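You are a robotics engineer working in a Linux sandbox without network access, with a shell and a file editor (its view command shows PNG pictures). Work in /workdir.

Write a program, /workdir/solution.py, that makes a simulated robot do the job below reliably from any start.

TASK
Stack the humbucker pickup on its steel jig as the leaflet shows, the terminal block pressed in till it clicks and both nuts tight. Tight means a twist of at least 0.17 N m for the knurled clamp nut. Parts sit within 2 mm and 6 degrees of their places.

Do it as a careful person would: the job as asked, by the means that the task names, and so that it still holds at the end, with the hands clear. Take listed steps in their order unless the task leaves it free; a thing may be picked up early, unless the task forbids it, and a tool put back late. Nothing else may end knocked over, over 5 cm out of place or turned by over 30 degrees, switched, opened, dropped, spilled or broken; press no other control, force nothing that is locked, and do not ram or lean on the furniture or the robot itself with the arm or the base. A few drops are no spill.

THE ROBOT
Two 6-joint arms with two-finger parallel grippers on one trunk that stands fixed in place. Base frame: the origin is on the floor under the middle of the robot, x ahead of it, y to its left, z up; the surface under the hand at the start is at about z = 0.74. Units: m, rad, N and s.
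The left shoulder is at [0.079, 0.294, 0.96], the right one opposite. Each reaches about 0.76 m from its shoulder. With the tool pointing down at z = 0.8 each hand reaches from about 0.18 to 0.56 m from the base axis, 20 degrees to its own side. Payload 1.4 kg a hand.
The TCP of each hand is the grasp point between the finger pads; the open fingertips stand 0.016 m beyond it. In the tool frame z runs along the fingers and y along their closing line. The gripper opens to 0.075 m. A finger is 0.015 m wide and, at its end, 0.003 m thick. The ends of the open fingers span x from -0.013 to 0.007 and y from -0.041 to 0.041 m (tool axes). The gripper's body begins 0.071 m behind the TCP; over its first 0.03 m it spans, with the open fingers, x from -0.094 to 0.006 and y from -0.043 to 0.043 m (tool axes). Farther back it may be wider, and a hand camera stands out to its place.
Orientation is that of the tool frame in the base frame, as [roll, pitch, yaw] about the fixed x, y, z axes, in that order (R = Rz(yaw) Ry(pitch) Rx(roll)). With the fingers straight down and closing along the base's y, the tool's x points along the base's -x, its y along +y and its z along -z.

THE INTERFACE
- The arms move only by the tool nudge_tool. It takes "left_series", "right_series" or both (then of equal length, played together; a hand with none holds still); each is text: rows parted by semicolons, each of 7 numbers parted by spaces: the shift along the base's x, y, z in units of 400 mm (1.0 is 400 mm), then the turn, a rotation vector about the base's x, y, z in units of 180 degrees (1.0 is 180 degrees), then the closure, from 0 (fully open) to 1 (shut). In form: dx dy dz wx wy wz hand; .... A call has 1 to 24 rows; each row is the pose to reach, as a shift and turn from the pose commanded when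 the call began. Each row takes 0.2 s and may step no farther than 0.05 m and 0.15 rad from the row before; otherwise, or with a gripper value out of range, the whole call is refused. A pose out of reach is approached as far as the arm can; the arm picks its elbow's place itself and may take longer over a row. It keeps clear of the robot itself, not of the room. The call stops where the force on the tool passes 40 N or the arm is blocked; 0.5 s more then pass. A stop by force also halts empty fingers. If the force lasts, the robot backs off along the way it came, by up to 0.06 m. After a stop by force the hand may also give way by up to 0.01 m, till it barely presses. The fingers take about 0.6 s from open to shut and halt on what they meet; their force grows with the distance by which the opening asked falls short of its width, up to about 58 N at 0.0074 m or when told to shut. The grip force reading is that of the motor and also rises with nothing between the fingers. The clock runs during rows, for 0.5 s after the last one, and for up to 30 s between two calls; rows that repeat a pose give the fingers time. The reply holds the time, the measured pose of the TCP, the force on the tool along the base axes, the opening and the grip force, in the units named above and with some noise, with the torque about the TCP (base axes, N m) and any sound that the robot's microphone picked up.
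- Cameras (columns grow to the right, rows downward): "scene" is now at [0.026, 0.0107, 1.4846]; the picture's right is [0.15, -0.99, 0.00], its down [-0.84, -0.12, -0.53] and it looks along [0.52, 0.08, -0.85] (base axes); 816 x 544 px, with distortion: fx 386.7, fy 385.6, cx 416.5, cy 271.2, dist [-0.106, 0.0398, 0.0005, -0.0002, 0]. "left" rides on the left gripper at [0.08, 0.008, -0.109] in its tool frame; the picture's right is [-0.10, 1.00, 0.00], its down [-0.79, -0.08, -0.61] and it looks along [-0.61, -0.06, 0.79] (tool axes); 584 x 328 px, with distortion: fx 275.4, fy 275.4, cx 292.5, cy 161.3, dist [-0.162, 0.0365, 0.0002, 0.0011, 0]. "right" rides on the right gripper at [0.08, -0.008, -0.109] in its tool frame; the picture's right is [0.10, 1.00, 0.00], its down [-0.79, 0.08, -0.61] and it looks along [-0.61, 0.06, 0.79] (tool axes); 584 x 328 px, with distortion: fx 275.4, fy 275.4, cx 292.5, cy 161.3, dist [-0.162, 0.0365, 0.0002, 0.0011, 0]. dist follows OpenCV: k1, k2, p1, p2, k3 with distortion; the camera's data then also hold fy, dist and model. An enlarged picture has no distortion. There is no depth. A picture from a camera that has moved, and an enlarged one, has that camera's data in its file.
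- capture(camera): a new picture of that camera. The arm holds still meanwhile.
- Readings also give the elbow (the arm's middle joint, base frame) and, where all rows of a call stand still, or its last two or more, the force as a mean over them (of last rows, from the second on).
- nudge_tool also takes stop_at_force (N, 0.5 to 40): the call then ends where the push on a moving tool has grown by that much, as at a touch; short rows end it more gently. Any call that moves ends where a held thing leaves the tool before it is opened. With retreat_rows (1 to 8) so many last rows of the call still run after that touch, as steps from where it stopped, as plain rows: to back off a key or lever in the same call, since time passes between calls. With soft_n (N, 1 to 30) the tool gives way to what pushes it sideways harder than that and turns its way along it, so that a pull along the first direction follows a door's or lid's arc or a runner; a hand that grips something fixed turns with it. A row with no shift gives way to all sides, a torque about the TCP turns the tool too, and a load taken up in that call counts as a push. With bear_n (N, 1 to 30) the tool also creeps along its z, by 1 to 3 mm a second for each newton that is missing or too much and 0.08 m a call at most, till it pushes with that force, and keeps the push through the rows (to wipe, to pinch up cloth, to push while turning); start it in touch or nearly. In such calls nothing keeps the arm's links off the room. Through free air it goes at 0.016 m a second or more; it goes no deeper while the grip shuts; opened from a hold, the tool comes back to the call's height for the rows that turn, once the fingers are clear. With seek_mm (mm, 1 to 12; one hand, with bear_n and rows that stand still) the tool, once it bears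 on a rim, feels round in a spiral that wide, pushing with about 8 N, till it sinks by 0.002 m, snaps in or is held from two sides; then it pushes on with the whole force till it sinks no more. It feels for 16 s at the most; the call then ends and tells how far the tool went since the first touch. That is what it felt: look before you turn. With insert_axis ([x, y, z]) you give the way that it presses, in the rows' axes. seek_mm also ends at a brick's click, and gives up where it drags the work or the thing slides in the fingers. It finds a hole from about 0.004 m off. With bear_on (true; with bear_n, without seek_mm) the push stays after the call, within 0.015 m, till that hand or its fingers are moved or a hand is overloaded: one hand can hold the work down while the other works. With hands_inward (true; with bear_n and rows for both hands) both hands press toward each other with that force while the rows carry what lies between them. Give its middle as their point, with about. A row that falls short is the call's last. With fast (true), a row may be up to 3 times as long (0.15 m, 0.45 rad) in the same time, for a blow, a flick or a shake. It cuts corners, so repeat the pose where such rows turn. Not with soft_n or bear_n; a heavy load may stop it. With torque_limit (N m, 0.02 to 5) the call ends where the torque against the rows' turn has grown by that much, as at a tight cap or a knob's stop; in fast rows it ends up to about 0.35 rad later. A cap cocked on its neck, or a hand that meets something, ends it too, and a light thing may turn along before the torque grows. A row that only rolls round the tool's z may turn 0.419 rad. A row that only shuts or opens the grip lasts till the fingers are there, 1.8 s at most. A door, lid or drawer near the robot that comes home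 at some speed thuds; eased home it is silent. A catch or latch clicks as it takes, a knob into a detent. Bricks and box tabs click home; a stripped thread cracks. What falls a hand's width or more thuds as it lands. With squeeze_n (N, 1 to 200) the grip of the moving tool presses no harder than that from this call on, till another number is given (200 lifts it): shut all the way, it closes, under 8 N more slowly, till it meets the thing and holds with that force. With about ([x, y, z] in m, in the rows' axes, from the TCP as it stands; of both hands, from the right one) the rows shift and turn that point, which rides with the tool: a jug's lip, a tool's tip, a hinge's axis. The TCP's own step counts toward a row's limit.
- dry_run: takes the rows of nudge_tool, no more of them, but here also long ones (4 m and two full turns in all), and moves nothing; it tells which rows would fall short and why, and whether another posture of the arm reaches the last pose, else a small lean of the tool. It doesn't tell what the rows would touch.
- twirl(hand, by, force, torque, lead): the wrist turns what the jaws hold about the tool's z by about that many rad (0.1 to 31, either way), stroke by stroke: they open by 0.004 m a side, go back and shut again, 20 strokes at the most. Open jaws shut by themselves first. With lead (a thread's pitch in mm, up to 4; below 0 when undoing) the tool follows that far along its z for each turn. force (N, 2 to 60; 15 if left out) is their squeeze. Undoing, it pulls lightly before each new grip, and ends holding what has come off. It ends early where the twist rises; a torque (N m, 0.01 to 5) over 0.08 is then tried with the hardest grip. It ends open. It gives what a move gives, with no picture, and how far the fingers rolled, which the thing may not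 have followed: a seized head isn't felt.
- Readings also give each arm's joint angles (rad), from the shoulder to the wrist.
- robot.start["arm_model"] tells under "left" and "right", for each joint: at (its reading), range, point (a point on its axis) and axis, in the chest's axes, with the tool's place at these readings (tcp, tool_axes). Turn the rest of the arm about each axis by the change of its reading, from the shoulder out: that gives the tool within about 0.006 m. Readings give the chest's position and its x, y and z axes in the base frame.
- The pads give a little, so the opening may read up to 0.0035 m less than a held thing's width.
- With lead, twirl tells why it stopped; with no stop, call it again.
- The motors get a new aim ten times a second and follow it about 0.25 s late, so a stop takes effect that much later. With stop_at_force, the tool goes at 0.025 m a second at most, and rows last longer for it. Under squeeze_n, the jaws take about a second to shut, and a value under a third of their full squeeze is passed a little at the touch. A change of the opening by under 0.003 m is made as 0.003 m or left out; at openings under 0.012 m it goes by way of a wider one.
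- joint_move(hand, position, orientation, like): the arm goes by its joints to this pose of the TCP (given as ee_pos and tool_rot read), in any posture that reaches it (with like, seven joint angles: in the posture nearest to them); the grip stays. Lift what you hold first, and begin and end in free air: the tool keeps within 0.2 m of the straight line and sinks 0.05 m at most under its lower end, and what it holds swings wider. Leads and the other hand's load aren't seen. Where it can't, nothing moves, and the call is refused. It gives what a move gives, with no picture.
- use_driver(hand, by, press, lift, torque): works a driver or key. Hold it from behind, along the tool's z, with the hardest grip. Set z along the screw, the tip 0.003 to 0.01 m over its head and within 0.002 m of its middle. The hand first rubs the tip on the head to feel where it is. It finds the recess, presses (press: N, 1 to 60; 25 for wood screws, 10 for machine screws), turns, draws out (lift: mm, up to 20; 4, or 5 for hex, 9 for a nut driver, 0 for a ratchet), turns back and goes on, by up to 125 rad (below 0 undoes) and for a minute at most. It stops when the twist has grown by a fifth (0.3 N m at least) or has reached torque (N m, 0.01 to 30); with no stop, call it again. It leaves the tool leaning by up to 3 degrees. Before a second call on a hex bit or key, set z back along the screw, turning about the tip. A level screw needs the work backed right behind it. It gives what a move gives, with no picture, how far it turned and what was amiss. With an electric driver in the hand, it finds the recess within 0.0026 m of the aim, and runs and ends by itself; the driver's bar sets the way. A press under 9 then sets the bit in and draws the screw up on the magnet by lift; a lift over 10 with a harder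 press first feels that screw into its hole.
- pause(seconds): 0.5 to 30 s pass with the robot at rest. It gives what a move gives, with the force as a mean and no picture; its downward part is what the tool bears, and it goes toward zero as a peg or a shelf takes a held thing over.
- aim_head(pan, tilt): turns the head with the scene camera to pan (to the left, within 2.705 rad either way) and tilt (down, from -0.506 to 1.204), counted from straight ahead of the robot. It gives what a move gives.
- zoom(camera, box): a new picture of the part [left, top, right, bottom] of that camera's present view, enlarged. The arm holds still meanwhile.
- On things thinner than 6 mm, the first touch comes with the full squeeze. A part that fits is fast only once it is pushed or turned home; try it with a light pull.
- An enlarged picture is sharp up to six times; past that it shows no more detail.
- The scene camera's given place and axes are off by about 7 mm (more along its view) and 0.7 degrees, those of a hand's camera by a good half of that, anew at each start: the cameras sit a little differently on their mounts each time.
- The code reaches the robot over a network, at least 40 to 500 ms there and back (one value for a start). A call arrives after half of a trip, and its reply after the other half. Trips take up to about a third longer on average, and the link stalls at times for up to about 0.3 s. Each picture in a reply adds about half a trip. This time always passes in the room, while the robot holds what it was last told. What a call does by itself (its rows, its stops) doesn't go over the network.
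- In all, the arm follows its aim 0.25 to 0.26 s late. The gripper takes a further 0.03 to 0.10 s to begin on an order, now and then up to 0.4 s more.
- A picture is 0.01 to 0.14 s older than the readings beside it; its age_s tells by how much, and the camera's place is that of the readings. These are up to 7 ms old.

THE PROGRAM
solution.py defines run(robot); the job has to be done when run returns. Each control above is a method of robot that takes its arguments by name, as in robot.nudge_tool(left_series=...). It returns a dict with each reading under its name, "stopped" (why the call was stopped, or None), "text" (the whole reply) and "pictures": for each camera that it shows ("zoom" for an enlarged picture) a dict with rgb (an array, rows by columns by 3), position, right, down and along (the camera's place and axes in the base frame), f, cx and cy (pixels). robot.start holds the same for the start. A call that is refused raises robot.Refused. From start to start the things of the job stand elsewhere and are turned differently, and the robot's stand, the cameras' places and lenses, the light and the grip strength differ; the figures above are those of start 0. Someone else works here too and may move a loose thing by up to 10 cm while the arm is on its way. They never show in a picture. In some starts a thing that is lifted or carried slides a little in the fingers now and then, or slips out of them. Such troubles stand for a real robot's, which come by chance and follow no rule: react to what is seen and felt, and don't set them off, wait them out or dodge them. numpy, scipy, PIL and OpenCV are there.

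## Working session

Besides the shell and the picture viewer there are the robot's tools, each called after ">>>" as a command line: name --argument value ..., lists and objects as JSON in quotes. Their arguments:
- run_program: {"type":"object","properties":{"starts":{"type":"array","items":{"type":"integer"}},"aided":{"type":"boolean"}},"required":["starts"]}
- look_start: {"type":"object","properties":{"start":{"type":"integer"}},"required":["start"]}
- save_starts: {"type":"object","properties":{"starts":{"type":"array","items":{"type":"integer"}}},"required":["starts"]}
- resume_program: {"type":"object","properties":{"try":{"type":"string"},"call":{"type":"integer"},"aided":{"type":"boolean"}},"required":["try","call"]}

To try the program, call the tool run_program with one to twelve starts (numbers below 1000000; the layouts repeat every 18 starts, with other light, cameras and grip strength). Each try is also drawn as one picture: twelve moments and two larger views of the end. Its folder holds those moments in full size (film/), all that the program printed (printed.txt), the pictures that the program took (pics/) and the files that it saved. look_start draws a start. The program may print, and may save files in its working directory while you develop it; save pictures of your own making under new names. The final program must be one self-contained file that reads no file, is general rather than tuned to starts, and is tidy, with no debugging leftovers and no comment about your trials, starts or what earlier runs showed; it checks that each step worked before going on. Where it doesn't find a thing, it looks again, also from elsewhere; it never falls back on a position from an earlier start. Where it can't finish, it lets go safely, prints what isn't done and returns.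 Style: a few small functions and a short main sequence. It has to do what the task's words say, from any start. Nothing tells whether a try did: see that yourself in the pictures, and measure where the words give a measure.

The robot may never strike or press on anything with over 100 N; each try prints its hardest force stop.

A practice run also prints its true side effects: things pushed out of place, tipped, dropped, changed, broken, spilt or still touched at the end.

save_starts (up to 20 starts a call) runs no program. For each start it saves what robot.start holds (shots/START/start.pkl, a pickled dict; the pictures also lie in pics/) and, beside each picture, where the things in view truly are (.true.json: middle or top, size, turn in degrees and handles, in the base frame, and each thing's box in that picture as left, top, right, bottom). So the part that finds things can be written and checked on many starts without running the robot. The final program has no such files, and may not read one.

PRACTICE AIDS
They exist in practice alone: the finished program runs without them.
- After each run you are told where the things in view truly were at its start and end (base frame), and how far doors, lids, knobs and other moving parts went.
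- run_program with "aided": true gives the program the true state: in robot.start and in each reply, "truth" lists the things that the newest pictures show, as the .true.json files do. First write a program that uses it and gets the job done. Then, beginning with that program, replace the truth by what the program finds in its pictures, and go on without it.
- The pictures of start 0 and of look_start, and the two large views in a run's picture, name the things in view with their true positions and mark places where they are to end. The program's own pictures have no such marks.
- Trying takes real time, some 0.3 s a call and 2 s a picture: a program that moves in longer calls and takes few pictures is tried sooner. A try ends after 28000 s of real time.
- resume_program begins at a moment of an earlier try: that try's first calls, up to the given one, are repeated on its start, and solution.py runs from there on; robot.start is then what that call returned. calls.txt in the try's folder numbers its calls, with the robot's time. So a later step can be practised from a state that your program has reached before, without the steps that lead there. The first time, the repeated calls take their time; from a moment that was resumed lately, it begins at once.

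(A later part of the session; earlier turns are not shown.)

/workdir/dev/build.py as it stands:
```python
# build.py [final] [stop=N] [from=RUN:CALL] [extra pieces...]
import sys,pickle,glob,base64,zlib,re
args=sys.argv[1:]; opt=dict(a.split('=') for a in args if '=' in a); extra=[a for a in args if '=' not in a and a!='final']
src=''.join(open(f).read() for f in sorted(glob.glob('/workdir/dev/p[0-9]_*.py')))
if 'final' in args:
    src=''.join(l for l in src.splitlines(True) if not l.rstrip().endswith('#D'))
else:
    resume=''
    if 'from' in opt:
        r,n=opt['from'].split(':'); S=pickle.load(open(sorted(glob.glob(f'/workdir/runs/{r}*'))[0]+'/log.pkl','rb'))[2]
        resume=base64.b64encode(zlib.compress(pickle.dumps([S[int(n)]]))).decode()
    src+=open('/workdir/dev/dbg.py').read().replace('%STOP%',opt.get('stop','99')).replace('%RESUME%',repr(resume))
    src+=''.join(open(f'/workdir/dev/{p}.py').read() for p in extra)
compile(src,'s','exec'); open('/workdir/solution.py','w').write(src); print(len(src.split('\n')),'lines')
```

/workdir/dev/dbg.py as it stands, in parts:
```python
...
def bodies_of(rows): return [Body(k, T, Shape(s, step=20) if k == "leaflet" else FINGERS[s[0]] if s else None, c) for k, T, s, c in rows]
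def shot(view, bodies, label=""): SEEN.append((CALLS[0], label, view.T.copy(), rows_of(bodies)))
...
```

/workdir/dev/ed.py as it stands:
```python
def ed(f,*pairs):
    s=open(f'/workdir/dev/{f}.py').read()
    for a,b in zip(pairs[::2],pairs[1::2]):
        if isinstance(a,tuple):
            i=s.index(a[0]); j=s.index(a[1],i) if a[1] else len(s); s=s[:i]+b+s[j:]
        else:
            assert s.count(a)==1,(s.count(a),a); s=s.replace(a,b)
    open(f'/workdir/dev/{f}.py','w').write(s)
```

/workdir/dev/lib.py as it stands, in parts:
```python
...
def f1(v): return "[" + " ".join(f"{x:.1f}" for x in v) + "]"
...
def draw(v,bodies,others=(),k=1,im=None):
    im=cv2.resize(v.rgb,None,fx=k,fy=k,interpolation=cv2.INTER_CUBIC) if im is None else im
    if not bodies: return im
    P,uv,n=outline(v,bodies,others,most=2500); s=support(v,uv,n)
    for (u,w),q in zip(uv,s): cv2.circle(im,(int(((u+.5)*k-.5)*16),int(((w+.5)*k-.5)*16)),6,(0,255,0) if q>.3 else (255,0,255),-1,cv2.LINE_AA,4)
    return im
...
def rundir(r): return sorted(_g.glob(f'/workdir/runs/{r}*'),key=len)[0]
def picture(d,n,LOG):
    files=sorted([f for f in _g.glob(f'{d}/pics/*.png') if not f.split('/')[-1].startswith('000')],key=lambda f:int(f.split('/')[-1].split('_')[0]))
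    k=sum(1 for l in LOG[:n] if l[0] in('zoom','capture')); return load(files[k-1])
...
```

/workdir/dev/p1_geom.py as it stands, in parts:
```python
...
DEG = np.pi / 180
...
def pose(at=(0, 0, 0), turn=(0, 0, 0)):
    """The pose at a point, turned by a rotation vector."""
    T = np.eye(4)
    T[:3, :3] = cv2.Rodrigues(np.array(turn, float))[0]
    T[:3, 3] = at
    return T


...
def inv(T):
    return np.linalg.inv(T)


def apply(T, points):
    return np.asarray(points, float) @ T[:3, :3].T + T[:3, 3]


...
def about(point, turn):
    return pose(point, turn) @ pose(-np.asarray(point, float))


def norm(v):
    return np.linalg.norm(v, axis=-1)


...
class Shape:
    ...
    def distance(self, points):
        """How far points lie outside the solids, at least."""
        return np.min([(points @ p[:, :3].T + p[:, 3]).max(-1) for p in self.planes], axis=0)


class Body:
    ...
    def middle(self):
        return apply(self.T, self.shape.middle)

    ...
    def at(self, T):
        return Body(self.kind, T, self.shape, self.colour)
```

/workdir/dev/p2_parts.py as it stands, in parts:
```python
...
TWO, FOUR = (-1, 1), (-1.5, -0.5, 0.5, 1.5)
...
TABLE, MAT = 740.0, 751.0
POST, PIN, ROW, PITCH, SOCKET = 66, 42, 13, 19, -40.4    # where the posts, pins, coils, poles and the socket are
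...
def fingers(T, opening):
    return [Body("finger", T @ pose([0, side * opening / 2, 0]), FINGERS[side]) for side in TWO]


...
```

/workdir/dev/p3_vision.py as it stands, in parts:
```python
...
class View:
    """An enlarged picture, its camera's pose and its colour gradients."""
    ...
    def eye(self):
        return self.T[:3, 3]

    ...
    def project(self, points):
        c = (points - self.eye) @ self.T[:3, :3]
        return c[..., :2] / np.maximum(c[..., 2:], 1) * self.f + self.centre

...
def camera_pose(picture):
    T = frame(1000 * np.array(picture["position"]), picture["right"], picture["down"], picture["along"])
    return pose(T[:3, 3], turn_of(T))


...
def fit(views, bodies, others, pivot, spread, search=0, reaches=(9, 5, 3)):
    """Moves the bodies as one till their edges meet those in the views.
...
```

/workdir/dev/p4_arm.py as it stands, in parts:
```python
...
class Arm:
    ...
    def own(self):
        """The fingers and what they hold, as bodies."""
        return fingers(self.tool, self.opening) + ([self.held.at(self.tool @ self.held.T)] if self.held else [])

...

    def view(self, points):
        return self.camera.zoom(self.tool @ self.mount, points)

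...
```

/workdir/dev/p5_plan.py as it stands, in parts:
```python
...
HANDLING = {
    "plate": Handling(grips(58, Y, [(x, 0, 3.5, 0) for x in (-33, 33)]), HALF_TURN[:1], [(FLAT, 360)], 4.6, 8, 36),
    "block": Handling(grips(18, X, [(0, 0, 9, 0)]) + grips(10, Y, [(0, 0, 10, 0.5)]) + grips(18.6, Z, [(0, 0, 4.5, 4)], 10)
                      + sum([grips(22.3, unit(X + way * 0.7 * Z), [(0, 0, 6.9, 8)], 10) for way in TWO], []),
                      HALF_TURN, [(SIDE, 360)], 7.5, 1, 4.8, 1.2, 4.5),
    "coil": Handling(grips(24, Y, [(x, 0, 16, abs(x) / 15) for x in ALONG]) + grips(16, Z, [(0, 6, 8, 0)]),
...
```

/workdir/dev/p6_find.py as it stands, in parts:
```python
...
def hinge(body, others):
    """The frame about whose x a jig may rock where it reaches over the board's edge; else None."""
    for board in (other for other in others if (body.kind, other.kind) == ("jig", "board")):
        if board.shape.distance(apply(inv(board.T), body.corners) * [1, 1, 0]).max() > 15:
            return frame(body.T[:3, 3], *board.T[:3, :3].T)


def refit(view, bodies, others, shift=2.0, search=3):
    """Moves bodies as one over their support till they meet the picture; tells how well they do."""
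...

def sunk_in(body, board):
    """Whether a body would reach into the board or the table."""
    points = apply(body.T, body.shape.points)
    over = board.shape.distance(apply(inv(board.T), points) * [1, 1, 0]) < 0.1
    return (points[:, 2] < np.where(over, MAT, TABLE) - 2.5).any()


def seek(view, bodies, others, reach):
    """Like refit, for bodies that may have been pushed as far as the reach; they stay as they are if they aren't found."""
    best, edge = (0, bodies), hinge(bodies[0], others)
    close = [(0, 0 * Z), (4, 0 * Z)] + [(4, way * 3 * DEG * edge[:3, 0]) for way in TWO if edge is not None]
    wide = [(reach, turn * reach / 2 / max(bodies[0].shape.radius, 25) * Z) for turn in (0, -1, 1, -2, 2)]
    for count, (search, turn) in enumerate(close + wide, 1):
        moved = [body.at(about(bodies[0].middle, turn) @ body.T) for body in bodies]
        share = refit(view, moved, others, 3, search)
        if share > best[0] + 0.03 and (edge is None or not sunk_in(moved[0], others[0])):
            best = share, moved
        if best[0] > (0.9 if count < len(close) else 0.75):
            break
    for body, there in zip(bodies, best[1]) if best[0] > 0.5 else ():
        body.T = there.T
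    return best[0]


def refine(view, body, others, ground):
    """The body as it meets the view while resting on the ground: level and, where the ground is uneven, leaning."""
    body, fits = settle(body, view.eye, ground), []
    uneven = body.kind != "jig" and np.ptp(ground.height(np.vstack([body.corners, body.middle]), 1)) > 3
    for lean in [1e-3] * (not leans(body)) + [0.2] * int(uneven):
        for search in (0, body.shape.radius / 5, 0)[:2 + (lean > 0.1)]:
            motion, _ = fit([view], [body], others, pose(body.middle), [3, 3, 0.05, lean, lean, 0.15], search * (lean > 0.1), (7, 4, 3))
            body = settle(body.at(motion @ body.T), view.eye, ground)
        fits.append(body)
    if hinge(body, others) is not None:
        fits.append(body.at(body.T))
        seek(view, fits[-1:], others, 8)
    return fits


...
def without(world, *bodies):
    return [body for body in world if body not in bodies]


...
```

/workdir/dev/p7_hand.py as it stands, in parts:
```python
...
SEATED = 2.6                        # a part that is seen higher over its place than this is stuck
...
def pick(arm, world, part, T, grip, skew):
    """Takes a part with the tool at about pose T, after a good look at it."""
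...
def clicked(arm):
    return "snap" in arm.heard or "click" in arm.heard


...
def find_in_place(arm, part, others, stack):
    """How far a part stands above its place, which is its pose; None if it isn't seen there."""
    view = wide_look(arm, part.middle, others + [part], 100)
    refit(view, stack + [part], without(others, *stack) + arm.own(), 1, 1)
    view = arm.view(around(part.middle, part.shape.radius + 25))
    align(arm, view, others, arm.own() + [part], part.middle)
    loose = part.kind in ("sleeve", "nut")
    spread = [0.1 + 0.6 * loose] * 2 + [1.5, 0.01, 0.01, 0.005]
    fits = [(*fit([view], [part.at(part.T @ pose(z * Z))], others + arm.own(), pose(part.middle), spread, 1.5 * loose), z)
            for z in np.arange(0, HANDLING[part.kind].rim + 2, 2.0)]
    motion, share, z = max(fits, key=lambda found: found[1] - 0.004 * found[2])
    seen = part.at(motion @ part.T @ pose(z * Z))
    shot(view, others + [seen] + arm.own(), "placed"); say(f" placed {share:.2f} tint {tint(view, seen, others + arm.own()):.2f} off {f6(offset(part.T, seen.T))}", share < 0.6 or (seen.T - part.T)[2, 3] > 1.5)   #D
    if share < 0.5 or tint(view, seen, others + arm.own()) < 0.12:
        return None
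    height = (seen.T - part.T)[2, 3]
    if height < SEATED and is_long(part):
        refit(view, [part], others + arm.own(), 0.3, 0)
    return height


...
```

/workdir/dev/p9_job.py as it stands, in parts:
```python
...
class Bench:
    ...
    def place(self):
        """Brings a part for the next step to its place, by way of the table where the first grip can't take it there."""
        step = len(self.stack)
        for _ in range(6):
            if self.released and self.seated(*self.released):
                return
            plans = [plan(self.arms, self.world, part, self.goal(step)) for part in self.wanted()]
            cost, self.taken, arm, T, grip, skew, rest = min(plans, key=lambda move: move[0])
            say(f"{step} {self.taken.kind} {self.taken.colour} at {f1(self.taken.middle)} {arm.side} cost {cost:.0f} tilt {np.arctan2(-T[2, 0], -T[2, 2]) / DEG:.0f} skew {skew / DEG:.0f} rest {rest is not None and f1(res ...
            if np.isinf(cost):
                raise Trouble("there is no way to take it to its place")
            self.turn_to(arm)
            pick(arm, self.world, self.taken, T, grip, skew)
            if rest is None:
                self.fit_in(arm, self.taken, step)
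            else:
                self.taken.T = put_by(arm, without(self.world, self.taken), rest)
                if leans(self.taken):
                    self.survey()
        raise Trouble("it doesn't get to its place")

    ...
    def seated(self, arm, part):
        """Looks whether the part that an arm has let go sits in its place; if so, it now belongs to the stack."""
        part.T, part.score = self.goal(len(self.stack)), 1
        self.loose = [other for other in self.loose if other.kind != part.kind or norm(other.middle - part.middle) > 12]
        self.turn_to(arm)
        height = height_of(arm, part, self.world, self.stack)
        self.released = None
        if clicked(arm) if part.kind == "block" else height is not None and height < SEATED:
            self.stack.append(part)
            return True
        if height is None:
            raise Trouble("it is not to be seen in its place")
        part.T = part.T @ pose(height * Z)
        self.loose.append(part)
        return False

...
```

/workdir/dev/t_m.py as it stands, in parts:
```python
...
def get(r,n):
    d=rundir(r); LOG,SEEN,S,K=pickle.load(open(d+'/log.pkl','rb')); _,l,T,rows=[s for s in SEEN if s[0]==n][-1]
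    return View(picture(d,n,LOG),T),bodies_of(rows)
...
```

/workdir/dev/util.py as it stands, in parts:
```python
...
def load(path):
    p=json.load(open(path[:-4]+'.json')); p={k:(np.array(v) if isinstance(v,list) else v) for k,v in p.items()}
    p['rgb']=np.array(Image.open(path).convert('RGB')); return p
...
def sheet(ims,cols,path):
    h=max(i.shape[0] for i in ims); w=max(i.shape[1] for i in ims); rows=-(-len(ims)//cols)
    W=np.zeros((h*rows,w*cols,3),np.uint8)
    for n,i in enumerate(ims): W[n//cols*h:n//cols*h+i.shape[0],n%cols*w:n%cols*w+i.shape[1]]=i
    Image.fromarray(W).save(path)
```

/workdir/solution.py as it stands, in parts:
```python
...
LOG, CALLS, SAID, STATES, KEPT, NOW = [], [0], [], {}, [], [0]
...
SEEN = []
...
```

```bash
cd /workdir/dev; export OMP_NUM_THREADS=1 OPENBLAS_NUM_THREADS=1; cat > t_cal.py <<'E'
from lib import *
import glob,sys
def cases(pat='02[5-8]'):
    for d in sorted(glob.glob(f'/workdir/runs/{pat}*')):
        try: LOG,SEEN,S,K=pickle.load(open(d+'/log.pkl','rb'))
        except Exception: continue
        for side in ('left','right'):
            ns=[i for i,(n,k,r) in enumerate(LOG,1) if n=='zoom' and k['camera']==side][:2]
            looks=[]
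            for n in ns:
                r=LOG[n-2][2]; T=pose(1000*np.array(r[side+'_ee_pos'])); T[:3,:3]=Rotation.from_euler('xyz',r[side+'_tool_rot']).as_matrix()
                p=picture(d,n,LOG); looks.append((View(p,inv(T)@camera_pose(LOG[n-1][2]['pictures']['zoom'])),fingers(np.eye(4),1000*r[side+'_gripper_width'])))
            yield d.split('/')[-1],side,looks
def old(looks):
    mount=looks[0][0].T
    def fitted(motion):
        shares=[]
        for (view,bodies),spread in zip([looks[0],*looks],(3,3,.15)):
            step,share=fit([view],[b.at(motion@b.T) for b in bodies],[],np.eye(4),[spread]*3+[.002]*3,0,(9,5,3)); motion=step@motion; shares.append(share)
        return sum(shares),motion,shares
    starts=[pose(mount[:3,:3]@[right,down,0]) for right in (-6,-3,0,3,6) for down in (-7.5,-5,-2.5,0,2.5,5,7.5)]
    return max(map(fitted,starts),key=lambda f:f[0])
if __name__=='__main__':
    ims=[]
    for r,side,looks in cases():
        s,M,sh=old(looks); print(r,side,np.round(sh,2).tolist(),f1(looks[0][0].T[:3,:3].T@M[:3,3]))
        if r=='028_start66':
            for v,B in looks: ims.append(np.ascontiguousarray(draw(v,[b.at(M@b.T) for b in B],k=1.3)[::-1,::-1]))
    sheet(ims,2,'/tmp/b.png')
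E
python t_cal.py
```

```text
025_start26 left [0.49, 0.49, 0.5] [-0.3 -6.1 0.5]
025_start26 right [0.53, 0.54, 0.59] [-2.5 1.4 -6.4]
025_start28 left [0.53, 0.54, 0.64] [1.9 2.2 -1.0]
025_start28 right [0.22, 0.5, 0.54] [2.5 0.4 -7.1]
025_start31 left [0.54, 0.54, 0.6] [3.7 -3.7 -0.4]
025_start31 right [0.52, 0.52, 0.58] [0.3 0.4 -0.8]
025_start33 left [0.39, 0.55, 0.61] [-1.2 -2.2 -2.6]
025_start33 right [0.33, 0.47, 0.49] [4.1 -3.7 -4.0]
025_start34 left [0.58, 0.58, 0.59] [-5.4 0.1 -0.0]
025_start34 right [0.48, 0.5, 0.58] [-0.3 0.7 -3.1]
025_start35 left [0.47, 0.47, 0.56] [2.9 -6.9 -0.6]
025_start35 right [0.51, 0.53, 0.57] [6.7 2.3 2.6]
025_start39 left [0.34, 0.5, 0.62] [-0.7 -1.5 -6.1]
025_start39 right [0.5, 0.51, 0.54] [2.0 2.7 -2.7]
025_start48 left [0.58, 0.57, 0.67] [-2.0 2.0 2.4]
025_start48 right [0.51, 0.51, 0.59] [3.1 4.7 -2.9]
027_start26 left [0.48, 0.48, 0.5] [-0.4 -5.8 0.6]
027_start26 right [0.52, 0.52, 0.59] [-2.8 1.5 -6.5]
027_start28 left [0.55, 0.54, 0.63] [1.8 2.2 -1.1]
027_start28 right [0.21, 0.51, 0.57] [2.4 0.3 -7.2]
027_start35 left [0.48, 0.49, 0.57] [2.9 -7.1 -0.7]
027_start35 right [0.51, 0.52, 0.58] [6.6 2.5 2.5]
027_start39 left [0.33, 0.48, 0.65] [-0.8 -1.3 -6.5]
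027_start39 right [0.51, 0.51, 0.53] [2.1 2.3 -2.9]
028_start52 left [0.59, 0.56, 0.62] [1.3 -1.6 1.5]
028_start52 right [0.39, 0.39, 0.24] [1.1 0.3 -0.8]
028_start53 left [0.55, 0.56, 0.55] [-3.0 -4.5 -1.1]
028_start53 right [0.41, 0.53, 0.53] [-1.8 -0.5 5.0]
028_start57 left [0.51, 0.52, 0.62] [-0.0 -1.1 3.8]
028_start57 right [0.51, 0.52, 0.59] [-4.8 4.2 -2.8]
028_start66 left [0.4, 0.39, 0.25] [3.0 -1.7 -0.4]
028_start66 right [0.25, 0.5, 0.54] [-4.9 -2.4 -7.5]
```

View /tmp/b.png

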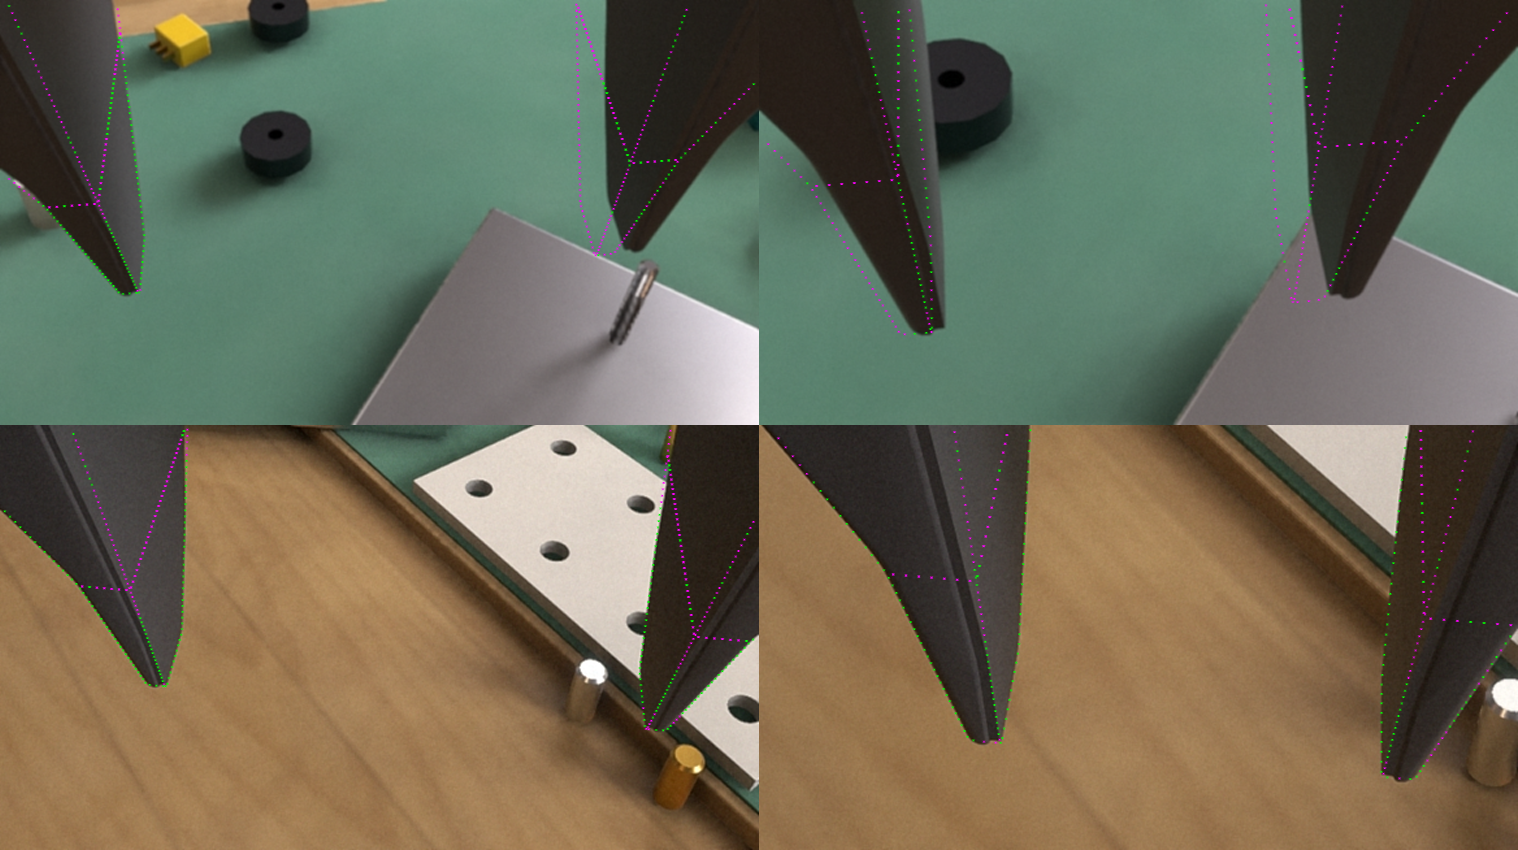

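```bash
cd /workdir/dev; export OMP_NUM_THREADS=1 OPENBLAS_NUM_THREADS=1; cat > t_cal2.py <<'E'
from t_cal import *
import time
def new(looks):
    mount=looks[0][0].T
    def fitted(motion):
        shares=[]
        for (view,bodies),spread,search in zip([looks[0],looks[0],*looks],(3,3,3,.15),(3,0,0,0)):
            step,share=fit([view],[b.at(motion@b.T) for b in bodies],[],np.eye(4),[spread]*3+[.002]*3,search,(9,5,3)); motion=step@motion; shares.append(share)
        return sum(shares[2:]),motion,shares[2:]
    starts=[pose(mount[:3,:3]@[right,down,depth]) for right in (-8,-4,0,4,8) for down in (-8,-4,0,4,8) for depth in (-12,-6,0,6,12)]
    R=list(map(fitted,starts)); best=max(R,key=lambda f:f[0])
    return best,sum(norm((r[1]-best[1])[:3,3])<.7 for r in R)
for r,side,looks in cases('02[58]'):
    t=time.time(); (s,M,sh),n=new(looks); print(r,side,np.round(sh,2).tolist(),f1(looks[0][0].T[:3,:3].T@M[:3,3]),n,round(time.time()-t,1))
E
python t_cal2.py
```

```text
025_start26 left [0.48, 0.5] [-0.3 -6.1 0.5] 4 3.9
025_start26 right [0.54, 0.6] [-2.5 1.4 -6.4] 8 3.6
025_start28 left [0.54, 0.64] [1.9 2.2 -1.0] 6 3.7
025_start28 right [0.5, 0.56] [2.5 0.5 -7.2] 8 3.9
025_start31 left [0.54, 0.6] [3.7 -3.7 -0.4] 7 4.1
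025_start31 right [0.52, 0.58] [0.3 0.4 -0.8] 9 3.9
025_start33 left [0.57, 0.62] [-1.2 -2.2 -2.6] 8 4.0
025_start33 right [0.49, 0.49] [4.1 -3.7 -4.0] 8 4.4
025_start34 left [0.58, 0.6] [-5.4 0.1 -0.0] 6 4.1
025_start34 right [0.5, 0.59] [-0.3 0.7 -3.1] 11 4.2
025_start35 left [0.51, 0.58] [3.0 -6.8 -0.8] 6 4.1
025_start35 right [0.53, 0.57] [6.7 2.3 2.6] 6 4.0
025_start39 left [0.51, 0.62] [-0.7 -1.5 -6.2] 6 4.0
025_start39 right [0.51, 0.54] [2.0 2.7 -2.7] 9 4.3
025_start48 left [0.58, 0.67] [-2.0 2.0 2.4] 8 4.1
025_start48 right [0.51, 0.6] [3.1 4.7 -2.9] 8 3.7
028_start52 left [0.59, 0.64] [1.3 -1.6 1.5] 8 3.8
028_start52 right [0.52, 0.61] [-1.1 1.6 -9.7] 7 3.7
028_start53 left [0.55, 0.57] [-3.0 -4.5 -1.1] 9 3.7
028_start53 right [0.52, 0.53] [-1.8 -0.5 5.0] 8 3.9
028_start57 left [0.51, 0.64] [-0.0 -1.1 3.9] 13 4.0
028_start57 right [0.54, 0.59] [-4.8 4.2 -2.8] 10 3.8
028_start66 left [0.55, 0.63] [0.6 0.1 -9.3] 7 3.5
028_start66 right [0.5, 0.56] [-4.9 -2.3 -7.6] 7 3.7
```

```bash
cd /workdir/dev; export OMP_NUM_THREADS=1 OPENBLAS_NUM_THREADS=1; python - <<'E'
from ed import ed
ed('p4_arm',('        def fitted(motion):','    def view(self, points)'),
'''        def fitted(motion):
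            shares = []
            for (view, bodies), spread, search in zip([looks[0], looks[0], *looks], (3, 3, 3, 0.15), (3, 0, 0, 0)):
                step, share = fit([view], [b.at(motion @ b.T) for b in bodies], [], np.eye(4), [spread] * 3 + [0.002] * 3, search)
                motion, shares = step @ motion, shares + [share]
            return sum(shares[-2:]), motion

        across = range(-8, 9, 4)
        starts = [pose(self.mount[:3, :3] @ [right, down, along]) for right in across for down in across for along in range(-15, 16, 5)]
        self.mount = inv(max(map(fitted, starts), key=lambda found: found[0])[1]) @ self.mount

''')
ed('p6_find',('def sunk_in(','def seek('),
'''def sunk_in(body, board):
    """How much deeper a body would reach into the board or the table than a picture's error explains."""
    points = apply(body.T, body.shape.points)
    over = board.shape.distance(apply(inv(board.T), points) * [1, 1, 0]) < 0.1
    return max(0, (np.where(over, MAT, TABLE) - points[:, 2]).max() - 2)


''',
'''        share = refit(view, moved, others, 3, search)
        if share > best[0] + 0.03 and (edge is None or not sunk_in(moved[0], others[0])):
''','''        share = refit(view, moved, others, 3, search) - (0 if edge is None else 0.05 * sunk_in(moved[0], others[0]))
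        if share > best[0] + 0.03:
''')
ed('p7_hand','''    motion, share, z = max(fits, key=lambda found: found[1] - 0.004 * found[2])
    seen = part.at(motion @ part.T @ pose(z * Z))
''','''    fits = [(part.at(motion @ part.T @ pose(z * Z)), share, z) for motion, share, z in fits]
    seen, share, _ = max(fits, key=lambda found: found[1] - 0.004 * found[2] - 0.1 * max(1, norm((inv(part.T) @ found[0].T)[:2, 3])))
''')
E
python - <<'E'
from t_m import *
r='027_start26'; d=rundir(r); LOG,SEEN,S,K=pickle.load(open(d+'/log.pkl','rb'))
for r,ns in (('027_start26',(41,125,175)),('028_start66',(45,109,555,810,1154,1188))):
  d=rundir(r); LOG,SEEN,S,K=pickle.load(open(d+'/log.pkl','rb')); prev=None
  for n,l,T,rows in SEEN:
    B=bodies_of(rows); jig=[b for b in B if b.kind=='jig']
    if not jig: continue
    if l=='wide' and n in ns:
        v=View(picture(d,n,LOG),T); st=[b for b in B if b.kind=='jig' or r[2]=='8' and n>100 and b.kind in('plate','coil','cover','pole') and norm((b.middle-jig[0].middle)[:2])<40 and b.middle[2]<785]; oth=without(B,*st)
        st=[b.at(prev@inv(jig[0].T)@b.T) for b in st]; j=st[0]
        s=seek(v,st,oth,12); print(n,l,'before',f1(prev[:3,2]/DEG),'rec',f1(jig[0].T[:3,2]/DEG),'new',round(s,2),f1(j.T[:3,2]/DEG),f1(j.T[:3,3]), round(sunk_in(j,oth[0]),1))
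    prev=jig[0].T
E
```

```text
41 wide before [-1.8 0.0 57.3] rec [-9.3 -0.1 56.5] new 0.74 [-8.7 -0.1 56.6] [401.2 77.5 750.2] 2.7
125 wide before [-1.1 0.0 57.3] rec [-4.2 -0.0 57.1] new 0.97 [-4.2 -0.0 57.1] [397.7 76.7 751.7] 0
175 wide before [-1.8 0.0 57.3] rec [-1.6 0.0 57.3] new 0.87 [-1.6 0.0 57.3] [397.1 77.3 749.9] 0
45 wide before [-3.7 -0.0 57.2] rec [-5.8 0.1 57.0] new 0.8 [-5.8 0.1 57.0] [405.1 236.7 750.2] 0
109 wide before [-4.5 0.1 57.1] rec [-4.6 0.0 57.1] new 0.77 [-4.6 0.0 57.1] [404.2 236.6 749.5] 0
555 wide before [-4.5 0.1 57.1] rec [-4.5 0.1 57.1] new 0.77 [-4.5 0.1 57.1] [403.0 236.9 749.2] 0.3
810 wide before [-4.7 0.1 57.1] rec [-4.7 0.1 57.1] new 0.81 [-5.4 0.1 57.0] [400.3 235.8 748.4] 0.7
1154 wide before [-6.2 0.3 57.0] rec [-6.2 0.3 57.0] new 0.75 [-6.8 0.3 56.9] [397.2 234.4 748.4] 1.4
1188 wide before [-6.2 0.3 57.0] rec [-6.2 0.3 57.0] new 0.77 [-6.8 0.3 56.9] [397.4 234.3 748.6] 1.0
```

```bash
cd /workdir/dev; export OMP_NUM_THREADS=1 OPENBLAS_NUM_THREADS=1; python - <<'E'
from ed import ed
ed('p6_find',('def sunk_in(','def refine('),
'''def oddness(body, moved, board):
    """How unlikely it is that a jig has rocked to a new pose: by the tilt, and by how deep it would reach into what is under it."""
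    points = apply(moved.T, body.shape.points)
    over = board.shape.distance(apply(inv(board.T), points) * [1, 1, 0]) < 0.1
    return norm((moved.T - body.T)[:3, 2]) + 0.05 * max(0, (np.where(over, MAT, TABLE) - points[:, 2]).max() - 2)


def seek(view, bodies, others, reach):
    """Like refit, for bodies that may have been pushed as far as the reach; they stay as they are if they aren't found."""
    best, edge = (0, 0, bodies), hinge(bodies[0], others)
    close = [(0, 0 * Z), (4, 0 * Z)] + [(4, way * 3 * DEG * edge[:3, 0]) for way in TWO if edge is not None]
    wide = [(reach, turn * reach / 2 / max(bodies[0].shape.radius, 25) * Z) for turn in (0, -1, 1, -2, 2)]
    for count, (search, turn) in enumerate(close + wide, 1):
        moved = [body.at(about(bodies[0].middle, turn) @ body.T) for body in bodies]
        share = refit(view, moved, others, 3, search)
        if (merit := share - (0 if edge is None else oddness(bodies[0], moved[0], others[0]))) > best[0] + 0.03:
            best = merit, share, moved
        if best[0] > (0.9 if count < len(close) else 0.75):
            break
    for body, there in zip(bodies, best[2]) if best[1] > 0.5 else ():
        body.T = there.T
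    return best[1]


''')
ed('p9_job','''            pick(arm, self.world, self.taken, T, grip, skew)
''','''            pick(arm, self.world, self.taken, T, grip, skew)
            self.released = None
''',
'''        self.released = None
        if clicked(arm) if part.kind == "block" else height is not None and height < SEATED:
            self.stack.append(part)
            return True
        if height is None:
            raise''','''        if clicked(arm) if part.kind == "block" else height is not None and height < SEATED + min(self.troubles, 1.5):
            self.stack, self.released = self.stack + [part], None
            return True
        if height is None:
            self.released = None
            raise''')
E
python - <<'E'
from t_m import *
import glob,re
for r,ns in (('027_start26',(41,125,175)),('028_start66',(45,810,1154))):
  d=rundir(r); LOG,SEEN,S,K=pickle.load(open(d+'/log.pkl','rb')); prev=None
  for n,l,T,rows in SEEN:
    B=bodies_of(rows); jig=[b for b in B if b.kind=='jig']
    if not jig: continue
    if l=='wide' and n in ns:
        v=View(picture(d,n,LOG),T); st=[b for b in B if b.kind=='jig' or r[2]=='8' and n>100 and b.kind in('plate','coil','cover','pole') and norm((b.middle-jig[0].middle)[:2])<40 and b.middle[2]<785]; oth=without(B,*st)
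        st=[b.at(prev@inv(jig[0].T)@b.T) for b in st]; j=st[0]
        s=seek(v,st,oth,12); print(n,l,'before',f1(prev[:3,2]/DEG),'new',round(s,2),f1(j.T[:3,2]/DEG),f1(j.T[:3,3]))
    prev=jig[0].T
for d in sorted(glob.glob('/workdir/runs/02[58]*')):
    try: LOG,SEEN,S,K=pickle.load(open(d+'/log.pkl','rb'))
    except Exception: continue
    for n,l,T,rows in SEEN:
        if l!='placed' or rows[-3][0]!='sleeve': continue
        B=bodies_of(rows); seen=B[-3]; jig=[b for b in B if b.kind=='jig'][0]; v=View(picture(d,n,LOG),T); oth=without(B,seen)
        part=seen.at(min([jig.T@pose((i*POST,0,20)) for i in TWO],key=lambda G:norm((G-seen.T)[:3,3])))
        fits=[(*fit([v],[part.at(part.T@pose(z*Z))],oth,pose(part.middle),[.7,.7,1.5,.01,.01,.005],1.5),z) for z in np.arange(0,32,2.)]
        fits=[(part.at(m@part.T@pose(z*Z)),s,z) for m,s,z in fits]
        b,s,_=max(fits,key=lambda f:f[1]-.004*f[2]-.1*max(1,norm((inv(part.T)@f[0].T)[:2,3])))
        print(d[-11:],n,f1((inv(part.T)@seen.T)[:3,3]),'->',round(s,2),f1((inv(part.T)@b.T)[:3,3]))
E
```

```text
41 wide before [-1.8 0.0 57.3] new 0.7 [-2.7 0.0 57.2] [398.2 76.9 750.2]
125 wide before [-1.1 0.0 57.3] new 0.97 [-4.2 -0.0 57.1] [397.7 76.7 751.7]
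175 wide before [-1.8 0.0 57.3] new 0.87 [-1.6 0.0 57.3] [397.1 77.3 749.9]
45 wide before [-3.7 -0.0 57.2] new 0.8 [-5.8 0.1 57.0] [405.1 236.7 750.2]
810 wide before [-4.7 0.1 57.1] new 0.85 [-5.4 0.1 57.0] [400.3 235.8 748.4]
1154 wide before [-6.2 0.3 57.0] new 0.82 [-6.8 0.3 56.9] [397.2 234.4 748.4]
025_start31 460 [1.1 -0.3 0.8] -> 0.93 [1.1 -0.3 0.8]
025_start31 485 [-0.3 0.2 0.6] -> 0.9 [-0.3 0.2 0.6]
025_start33 580 [-2.2 -0.2 1.6] -> 0.95 [-2.2 -0.2 1.6]
025_start33 602 [-0.4 -0.6 0.4] -> 0.94 [-0.4 -0.6 0.4]
025_start35 618 [-1.8 1.3 1.7] -> 0.99 [-1.8 1.3 1.7]
025_start35 648 [0.3 -1.3 -0.0] -> 0.92 [0.3 -1.3 -0.0]
025_start48 473 [-1.6 0.1 3.0] -> 0.93 [-1.4 0.1 2.6]
025_start48 513 [-1.6 -0.5 1.5] -> 0.94 [-1.6 -0.5 1.5]
025_start48 539 [-1.7 -0.2 1.1] -> 0.94 [-1.7 -0.2 1.1]
028_start52 470 [-0.6 0.3 0.9] -> 0.96 [-0.6 0.3 0.9]
028_start52 494 [-0.5 -0.3 -0.1] -> 0.96 [-0.5 -0.3 -0.1]
028_start53 389 [-2.9 1.4 1.6] -> 0.95 [-2.9 1.4 1.6]
028_start53 417 [-1.1 -0.6 0.7] -> 0.93 [-1.1 -0.6 0.7]
028_start57 513 [0.6 -0.9 1.2] -> 0.91 [0.6 -0.9 1.2]
028_start57 542 [1.3 0.1 0.4] -> 0.95 [1.3 0.1 0.4]
028_start66 569 [-1.7 1.0 3.5] -> 0.94 [-1.7 1.0 3.5]
```

```bash
cd /workdir/dev; export OMP_NUM_THREADS=1 OPENBLAS_NUM_THREADS=1; python - <<'E'
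from t_m import *
import glob,re
for d in sorted(glob.glob('/workdir/runs/02[58]*')):
    try: LOG,SEEN,S,K=pickle.load(open(d+'/log.pkl','rb'))
    except Exception: continue
    for n,l,T,rows in SEEN:
        if l!='placed' or rows[-3][0] not in('sleeve','nut'): continue
        B=bodies_of(rows); seen=B[-3]; jig=[b for b in B if b.kind=='jig'][0]; v=View(picture(d,n,LOG),T); oth=without(B,seen)
        part=seen.at(min([jig.T@pose((i*POST,0,20 if seen.kind=='sleeve' else 40)) for i in TWO],key=lambda G:norm((G-seen.T)[:3,3])))
        fits=[(*fit([v],[part.at(part.T@pose(z*Z))],oth,pose(part.middle),[.7,.7,.05,.01,.01,.005],1.5),z) for z in np.arange(0,14,1.)]
        fits=[(part.at(m@part.T@pose(z*Z)),s,z) for m,s,z in fits]
        b,s,_=max(fits,key=lambda f:f[1]-.004*f[2]-.1*norm((inv(part.T)@f[0].T)[:2,3]))
        print(d[-7:],n,seen.kind[0],f1((inv(part.T)@seen.T)[:3,3]),'->',round(s,2),f1((inv(part.T)@b.T)[:3,3]))
E
```

```text
start31 460 s [1.1 -0.3 0.8] -> 0.93 [0.2 -0.2 0.0]
start31 485 s [-0.3 0.2 0.6] -> 0.89 [0.6 0.3 0.0]
start31 509 n [0.0 1.2 4.8] -> 0.97 [0.0 0.8 5.0]
start31 659 n [0.3 1.5 4.4] -> 0.97 [-0.0 0.6 5.0]
start33 580 s [-2.2 -0.2 1.6] -> 0.88 [-0.6 -0.3 0.0]
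start33 602 s [-0.4 -0.6 0.4] -> 0.96 [0.2 -0.6 0.0]
start33 627 n [0.4 1.2 3.8] -> 0.98 [0.3 1.0 4.0]
start33 773 n [0.8 1.8 4.0] -> 0.9 [-0.2 0.3 4.9]
start35 618 s [-1.8 1.3 1.7] -> 0.97 [-1.1 0.8 1.1]
start35 648 s [0.3 -1.3 -0.0] -> 0.91 [0.3 -1.3 -0.0]
start35 676 n [0.6 0.2 4.9] -> 0.94 [0.4 0.2 5.0]
start35 927 n [-0.6 -1.3 3.6] -> 0.25 [0.8 0.4 0.0]
start35 930 n [-0.1 -1.0 3.0] -> 0.13 [-0.0 -0.7 0.0]
start35 934 n [-0.5 -0.8 9.5] -> 0.14 [-0.3 -0.4 1.0]
start48 473 s [-1.6 0.1 3.0] -> 0.93 [-0.6 0.1 1.0]
start48 513 s [-1.6 -0.5 1.5] -> 0.92 [-1.1 0.0 0.1]
start48 539 s [-1.7 -0.2 1.1] -> 0.95 [-1.4 -0.1 0.1]
start48 565 n [1.2 -0.5 8.1] -> 0.27 [-0.9 0.9 2.0]
start48 568 n [-2.7 -0.5 4.8] -> 0.43 [-2.2 0.7 1.1]
start48 572 n [0.2 -1.6 6.8] -> 0.24 [-0.2 -0.1 0.0]
start48 607 n [0.3 -0.8 4.2] -> 0.97 [0.4 -1.0 4.0]
start48 609 n [0.5 -1.3 3.6] -> 0.93 [0.1 -0.7 4.0]
start48 658 n [0.2 0.7 2.1] -> 0.94 [-0.1 0.6 3.0]
start48 820 n [-0.3 0.3 4.2] -> 0.16 [-0.2 0.4 4.0]
start48 823 n [-1.6 -0.7 2.5] -> 0.3 [-1.1 -0.1 0.1]
start48 827 n [0.9 -0.2 5.2] -> 0.27 [-0.3 -0.1 0.0]
start48 867 n [-0.8 -0.4 3.6] -> 0.2 [-0.2 0.3 2.0]
start48 870 n [-1.4 -0.6 2.6] -> 0.32 [-0.7 0.0 0.1]
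start48 874 n [0.6 0.2 5.9] -> 0.25 [-0.3 0.0 0.0]
start52 470 s [-0.6 0.3 0.9] -> 0.97 [-0.6 -0.2 2.0]
start52 494 s [-0.5 -0.3 -0.1] -> 0.96 [-0.8 -0.1 0.0]
start52 518 n [-0.9 0.5 4.5] -> 0.98 [-0.8 -0.0 5.0]
start52 668 n [-0.7 0.9 4.6] -> 0.99 [-0.9 0.5 5.0]
start52 670 n [-0.7 0.9 4.6] -> 0.98 [-0.8 0.6 5.0]
start53 389 s [-2.9 1.4 1.6] -> 0.95 [-2.4 0.9 1.1]
start53 417 s [-1.1 -0.6 0.7] -> 0.94 [-1.0 0.1 0.0]
start53 464 n [-0.6 -1.0 3.5] -> 0.94 [-0.7 -0.7 4.0]
start53 466 n [-0.5 -0.9 3.2] -> 0.96 [-0.7 -0.5 4.0]
start53 598 n [0.8 0.0 4.3] -> 0.91 [-0.4 0.1 5.0]
start57 513 s [0.6 -0.9 1.2] -> 0.91 [0.4 -0.8 1.0]
start57 542 s [1.3 0.1 0.4] -> 0.96 [1.1 0.4 0.0]
start57 567 n [1.5 0.8 4.5] -> 0.93 [0.9 0.3 5.0]
start57 716 n [-1.2 0.9 4.2] -> 0.85 [-0.3 -0.1 5.0]
start66 569 s [-1.7 1.0 3.5] -> 0.95 [-1.1 0.2 2.1]
```

```bash
cd /workdir/dev; export OMP_NUM_THREADS=1 OPENBLAS_NUM_THREADS=1; python - <<'E'
from ed import ed
ed('p7_hand',('    loose = part.kind in','    shot(view, others + [seen]'),
'''    loose, fits = part.kind in ("sleeve", "nut"), []
    for z in np.arange(0, HANDLING[part.kind].rim + 2, 2.0 - loose):
        raised = part.at(part.T @ pose(z * Z))
        spread = ([0.7, 0.7, 0.2] if loose else [0.1, 0.1, 1.5]) + [0.01, 0.01, 0.005]
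        motion, share = fit([view], [raised], others + arm.own(), pose(part.middle), spread, 1.5 * loose)
        seen = part.at(motion @ raised.T)
        fits.append((share - 0.004 * z - 0.1 * loose * norm((seen.T - raised.T)[:2, 3]), share, seen))
    _, share, seen = max(fits, key=lambda found: found[0])
''')
E
python - <<'E'
from t_m import *
ims=[]
for r,n in (('028_start53',389),('028_start53',417),('025_start35',618),('025_start48',539)):
    v,B=get(r,n); s=B[-3]; jig=[b for b in B if b.kind=='jig'][0]
    u,w=v.project(s.top).astype(int); im=cv2.resize(np.pad(v.rgb,((60,60),(60,60),(0,0)))[w:w+120,u:u+120],None,fx=3,fy=3,interpolation=cv2.INTER_CUBIC)
    ims.append(np.ascontiguousarray(im[::-1,::-1]))
sheet(ims,4,'/tmp/a.png')
E
```

```text
(no output)
```

View /tmp/a.png

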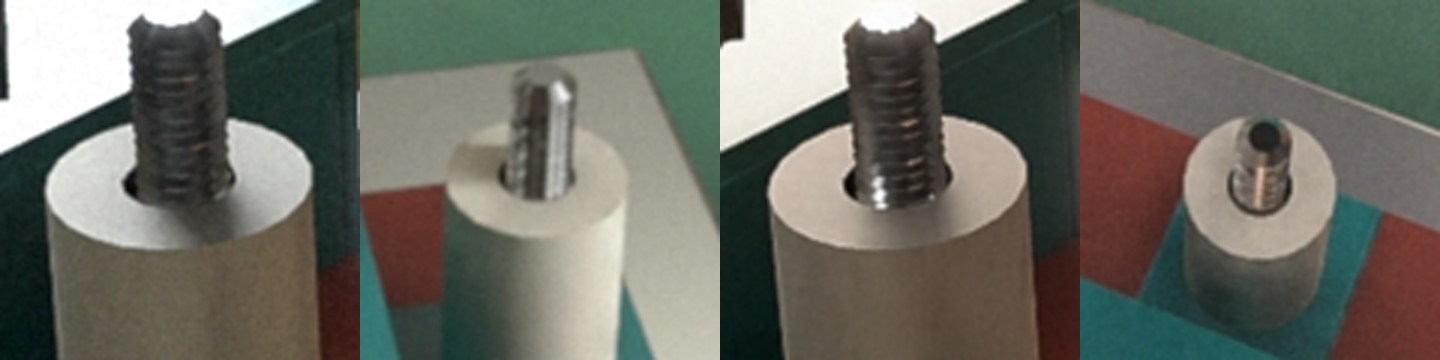

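```bash
cd /workdir/dev; export OMP_NUM_THREADS=1 OPENBLAS_NUM_THREADS=1; python build.py; (timeout 280 python smoke.py 12 2>&1 | tail -3) & (timeout 280 python smoke.py 2 3 0.04 2>&1 | tail -14 | cut -c1-160); wait
```

```text
1851 lines
201 TROUBLE 8: it is not where it was t497
577 TROUBLE 17: the nut is not to be seen between the fingers t1390
648 TROUBLE 17: the nut is not to be seen between the fingers t1576
723 TROUBLE 17: the nut is not to be seen between the fingers t1774
800 TROUBLE 17: the nut is not to be seen between the fingers t1975
837 TROUBLE 17: the nut is not to be seen between the fingers t2076
922 TROUBLE 17: the nut is not to be seen between the fingers t2296
1017 TROUBLE 17: the nut is not to be seen between the fingers t2545
1202 TROUBLE 17: the nut doesn't get tight t3031
1317 TROUBLE 17: the nut is not to be seen between the fingers t3330
Not done, as the nut is not to be seen between the fingers: nut, nut.
2254 TROUBLE 17: the nut doesn't get tight t5399
2471 TROUBLE 17: the nut doesn't get tight t5932
Not done, as the nut doesn't get tight: nut, nut.
```

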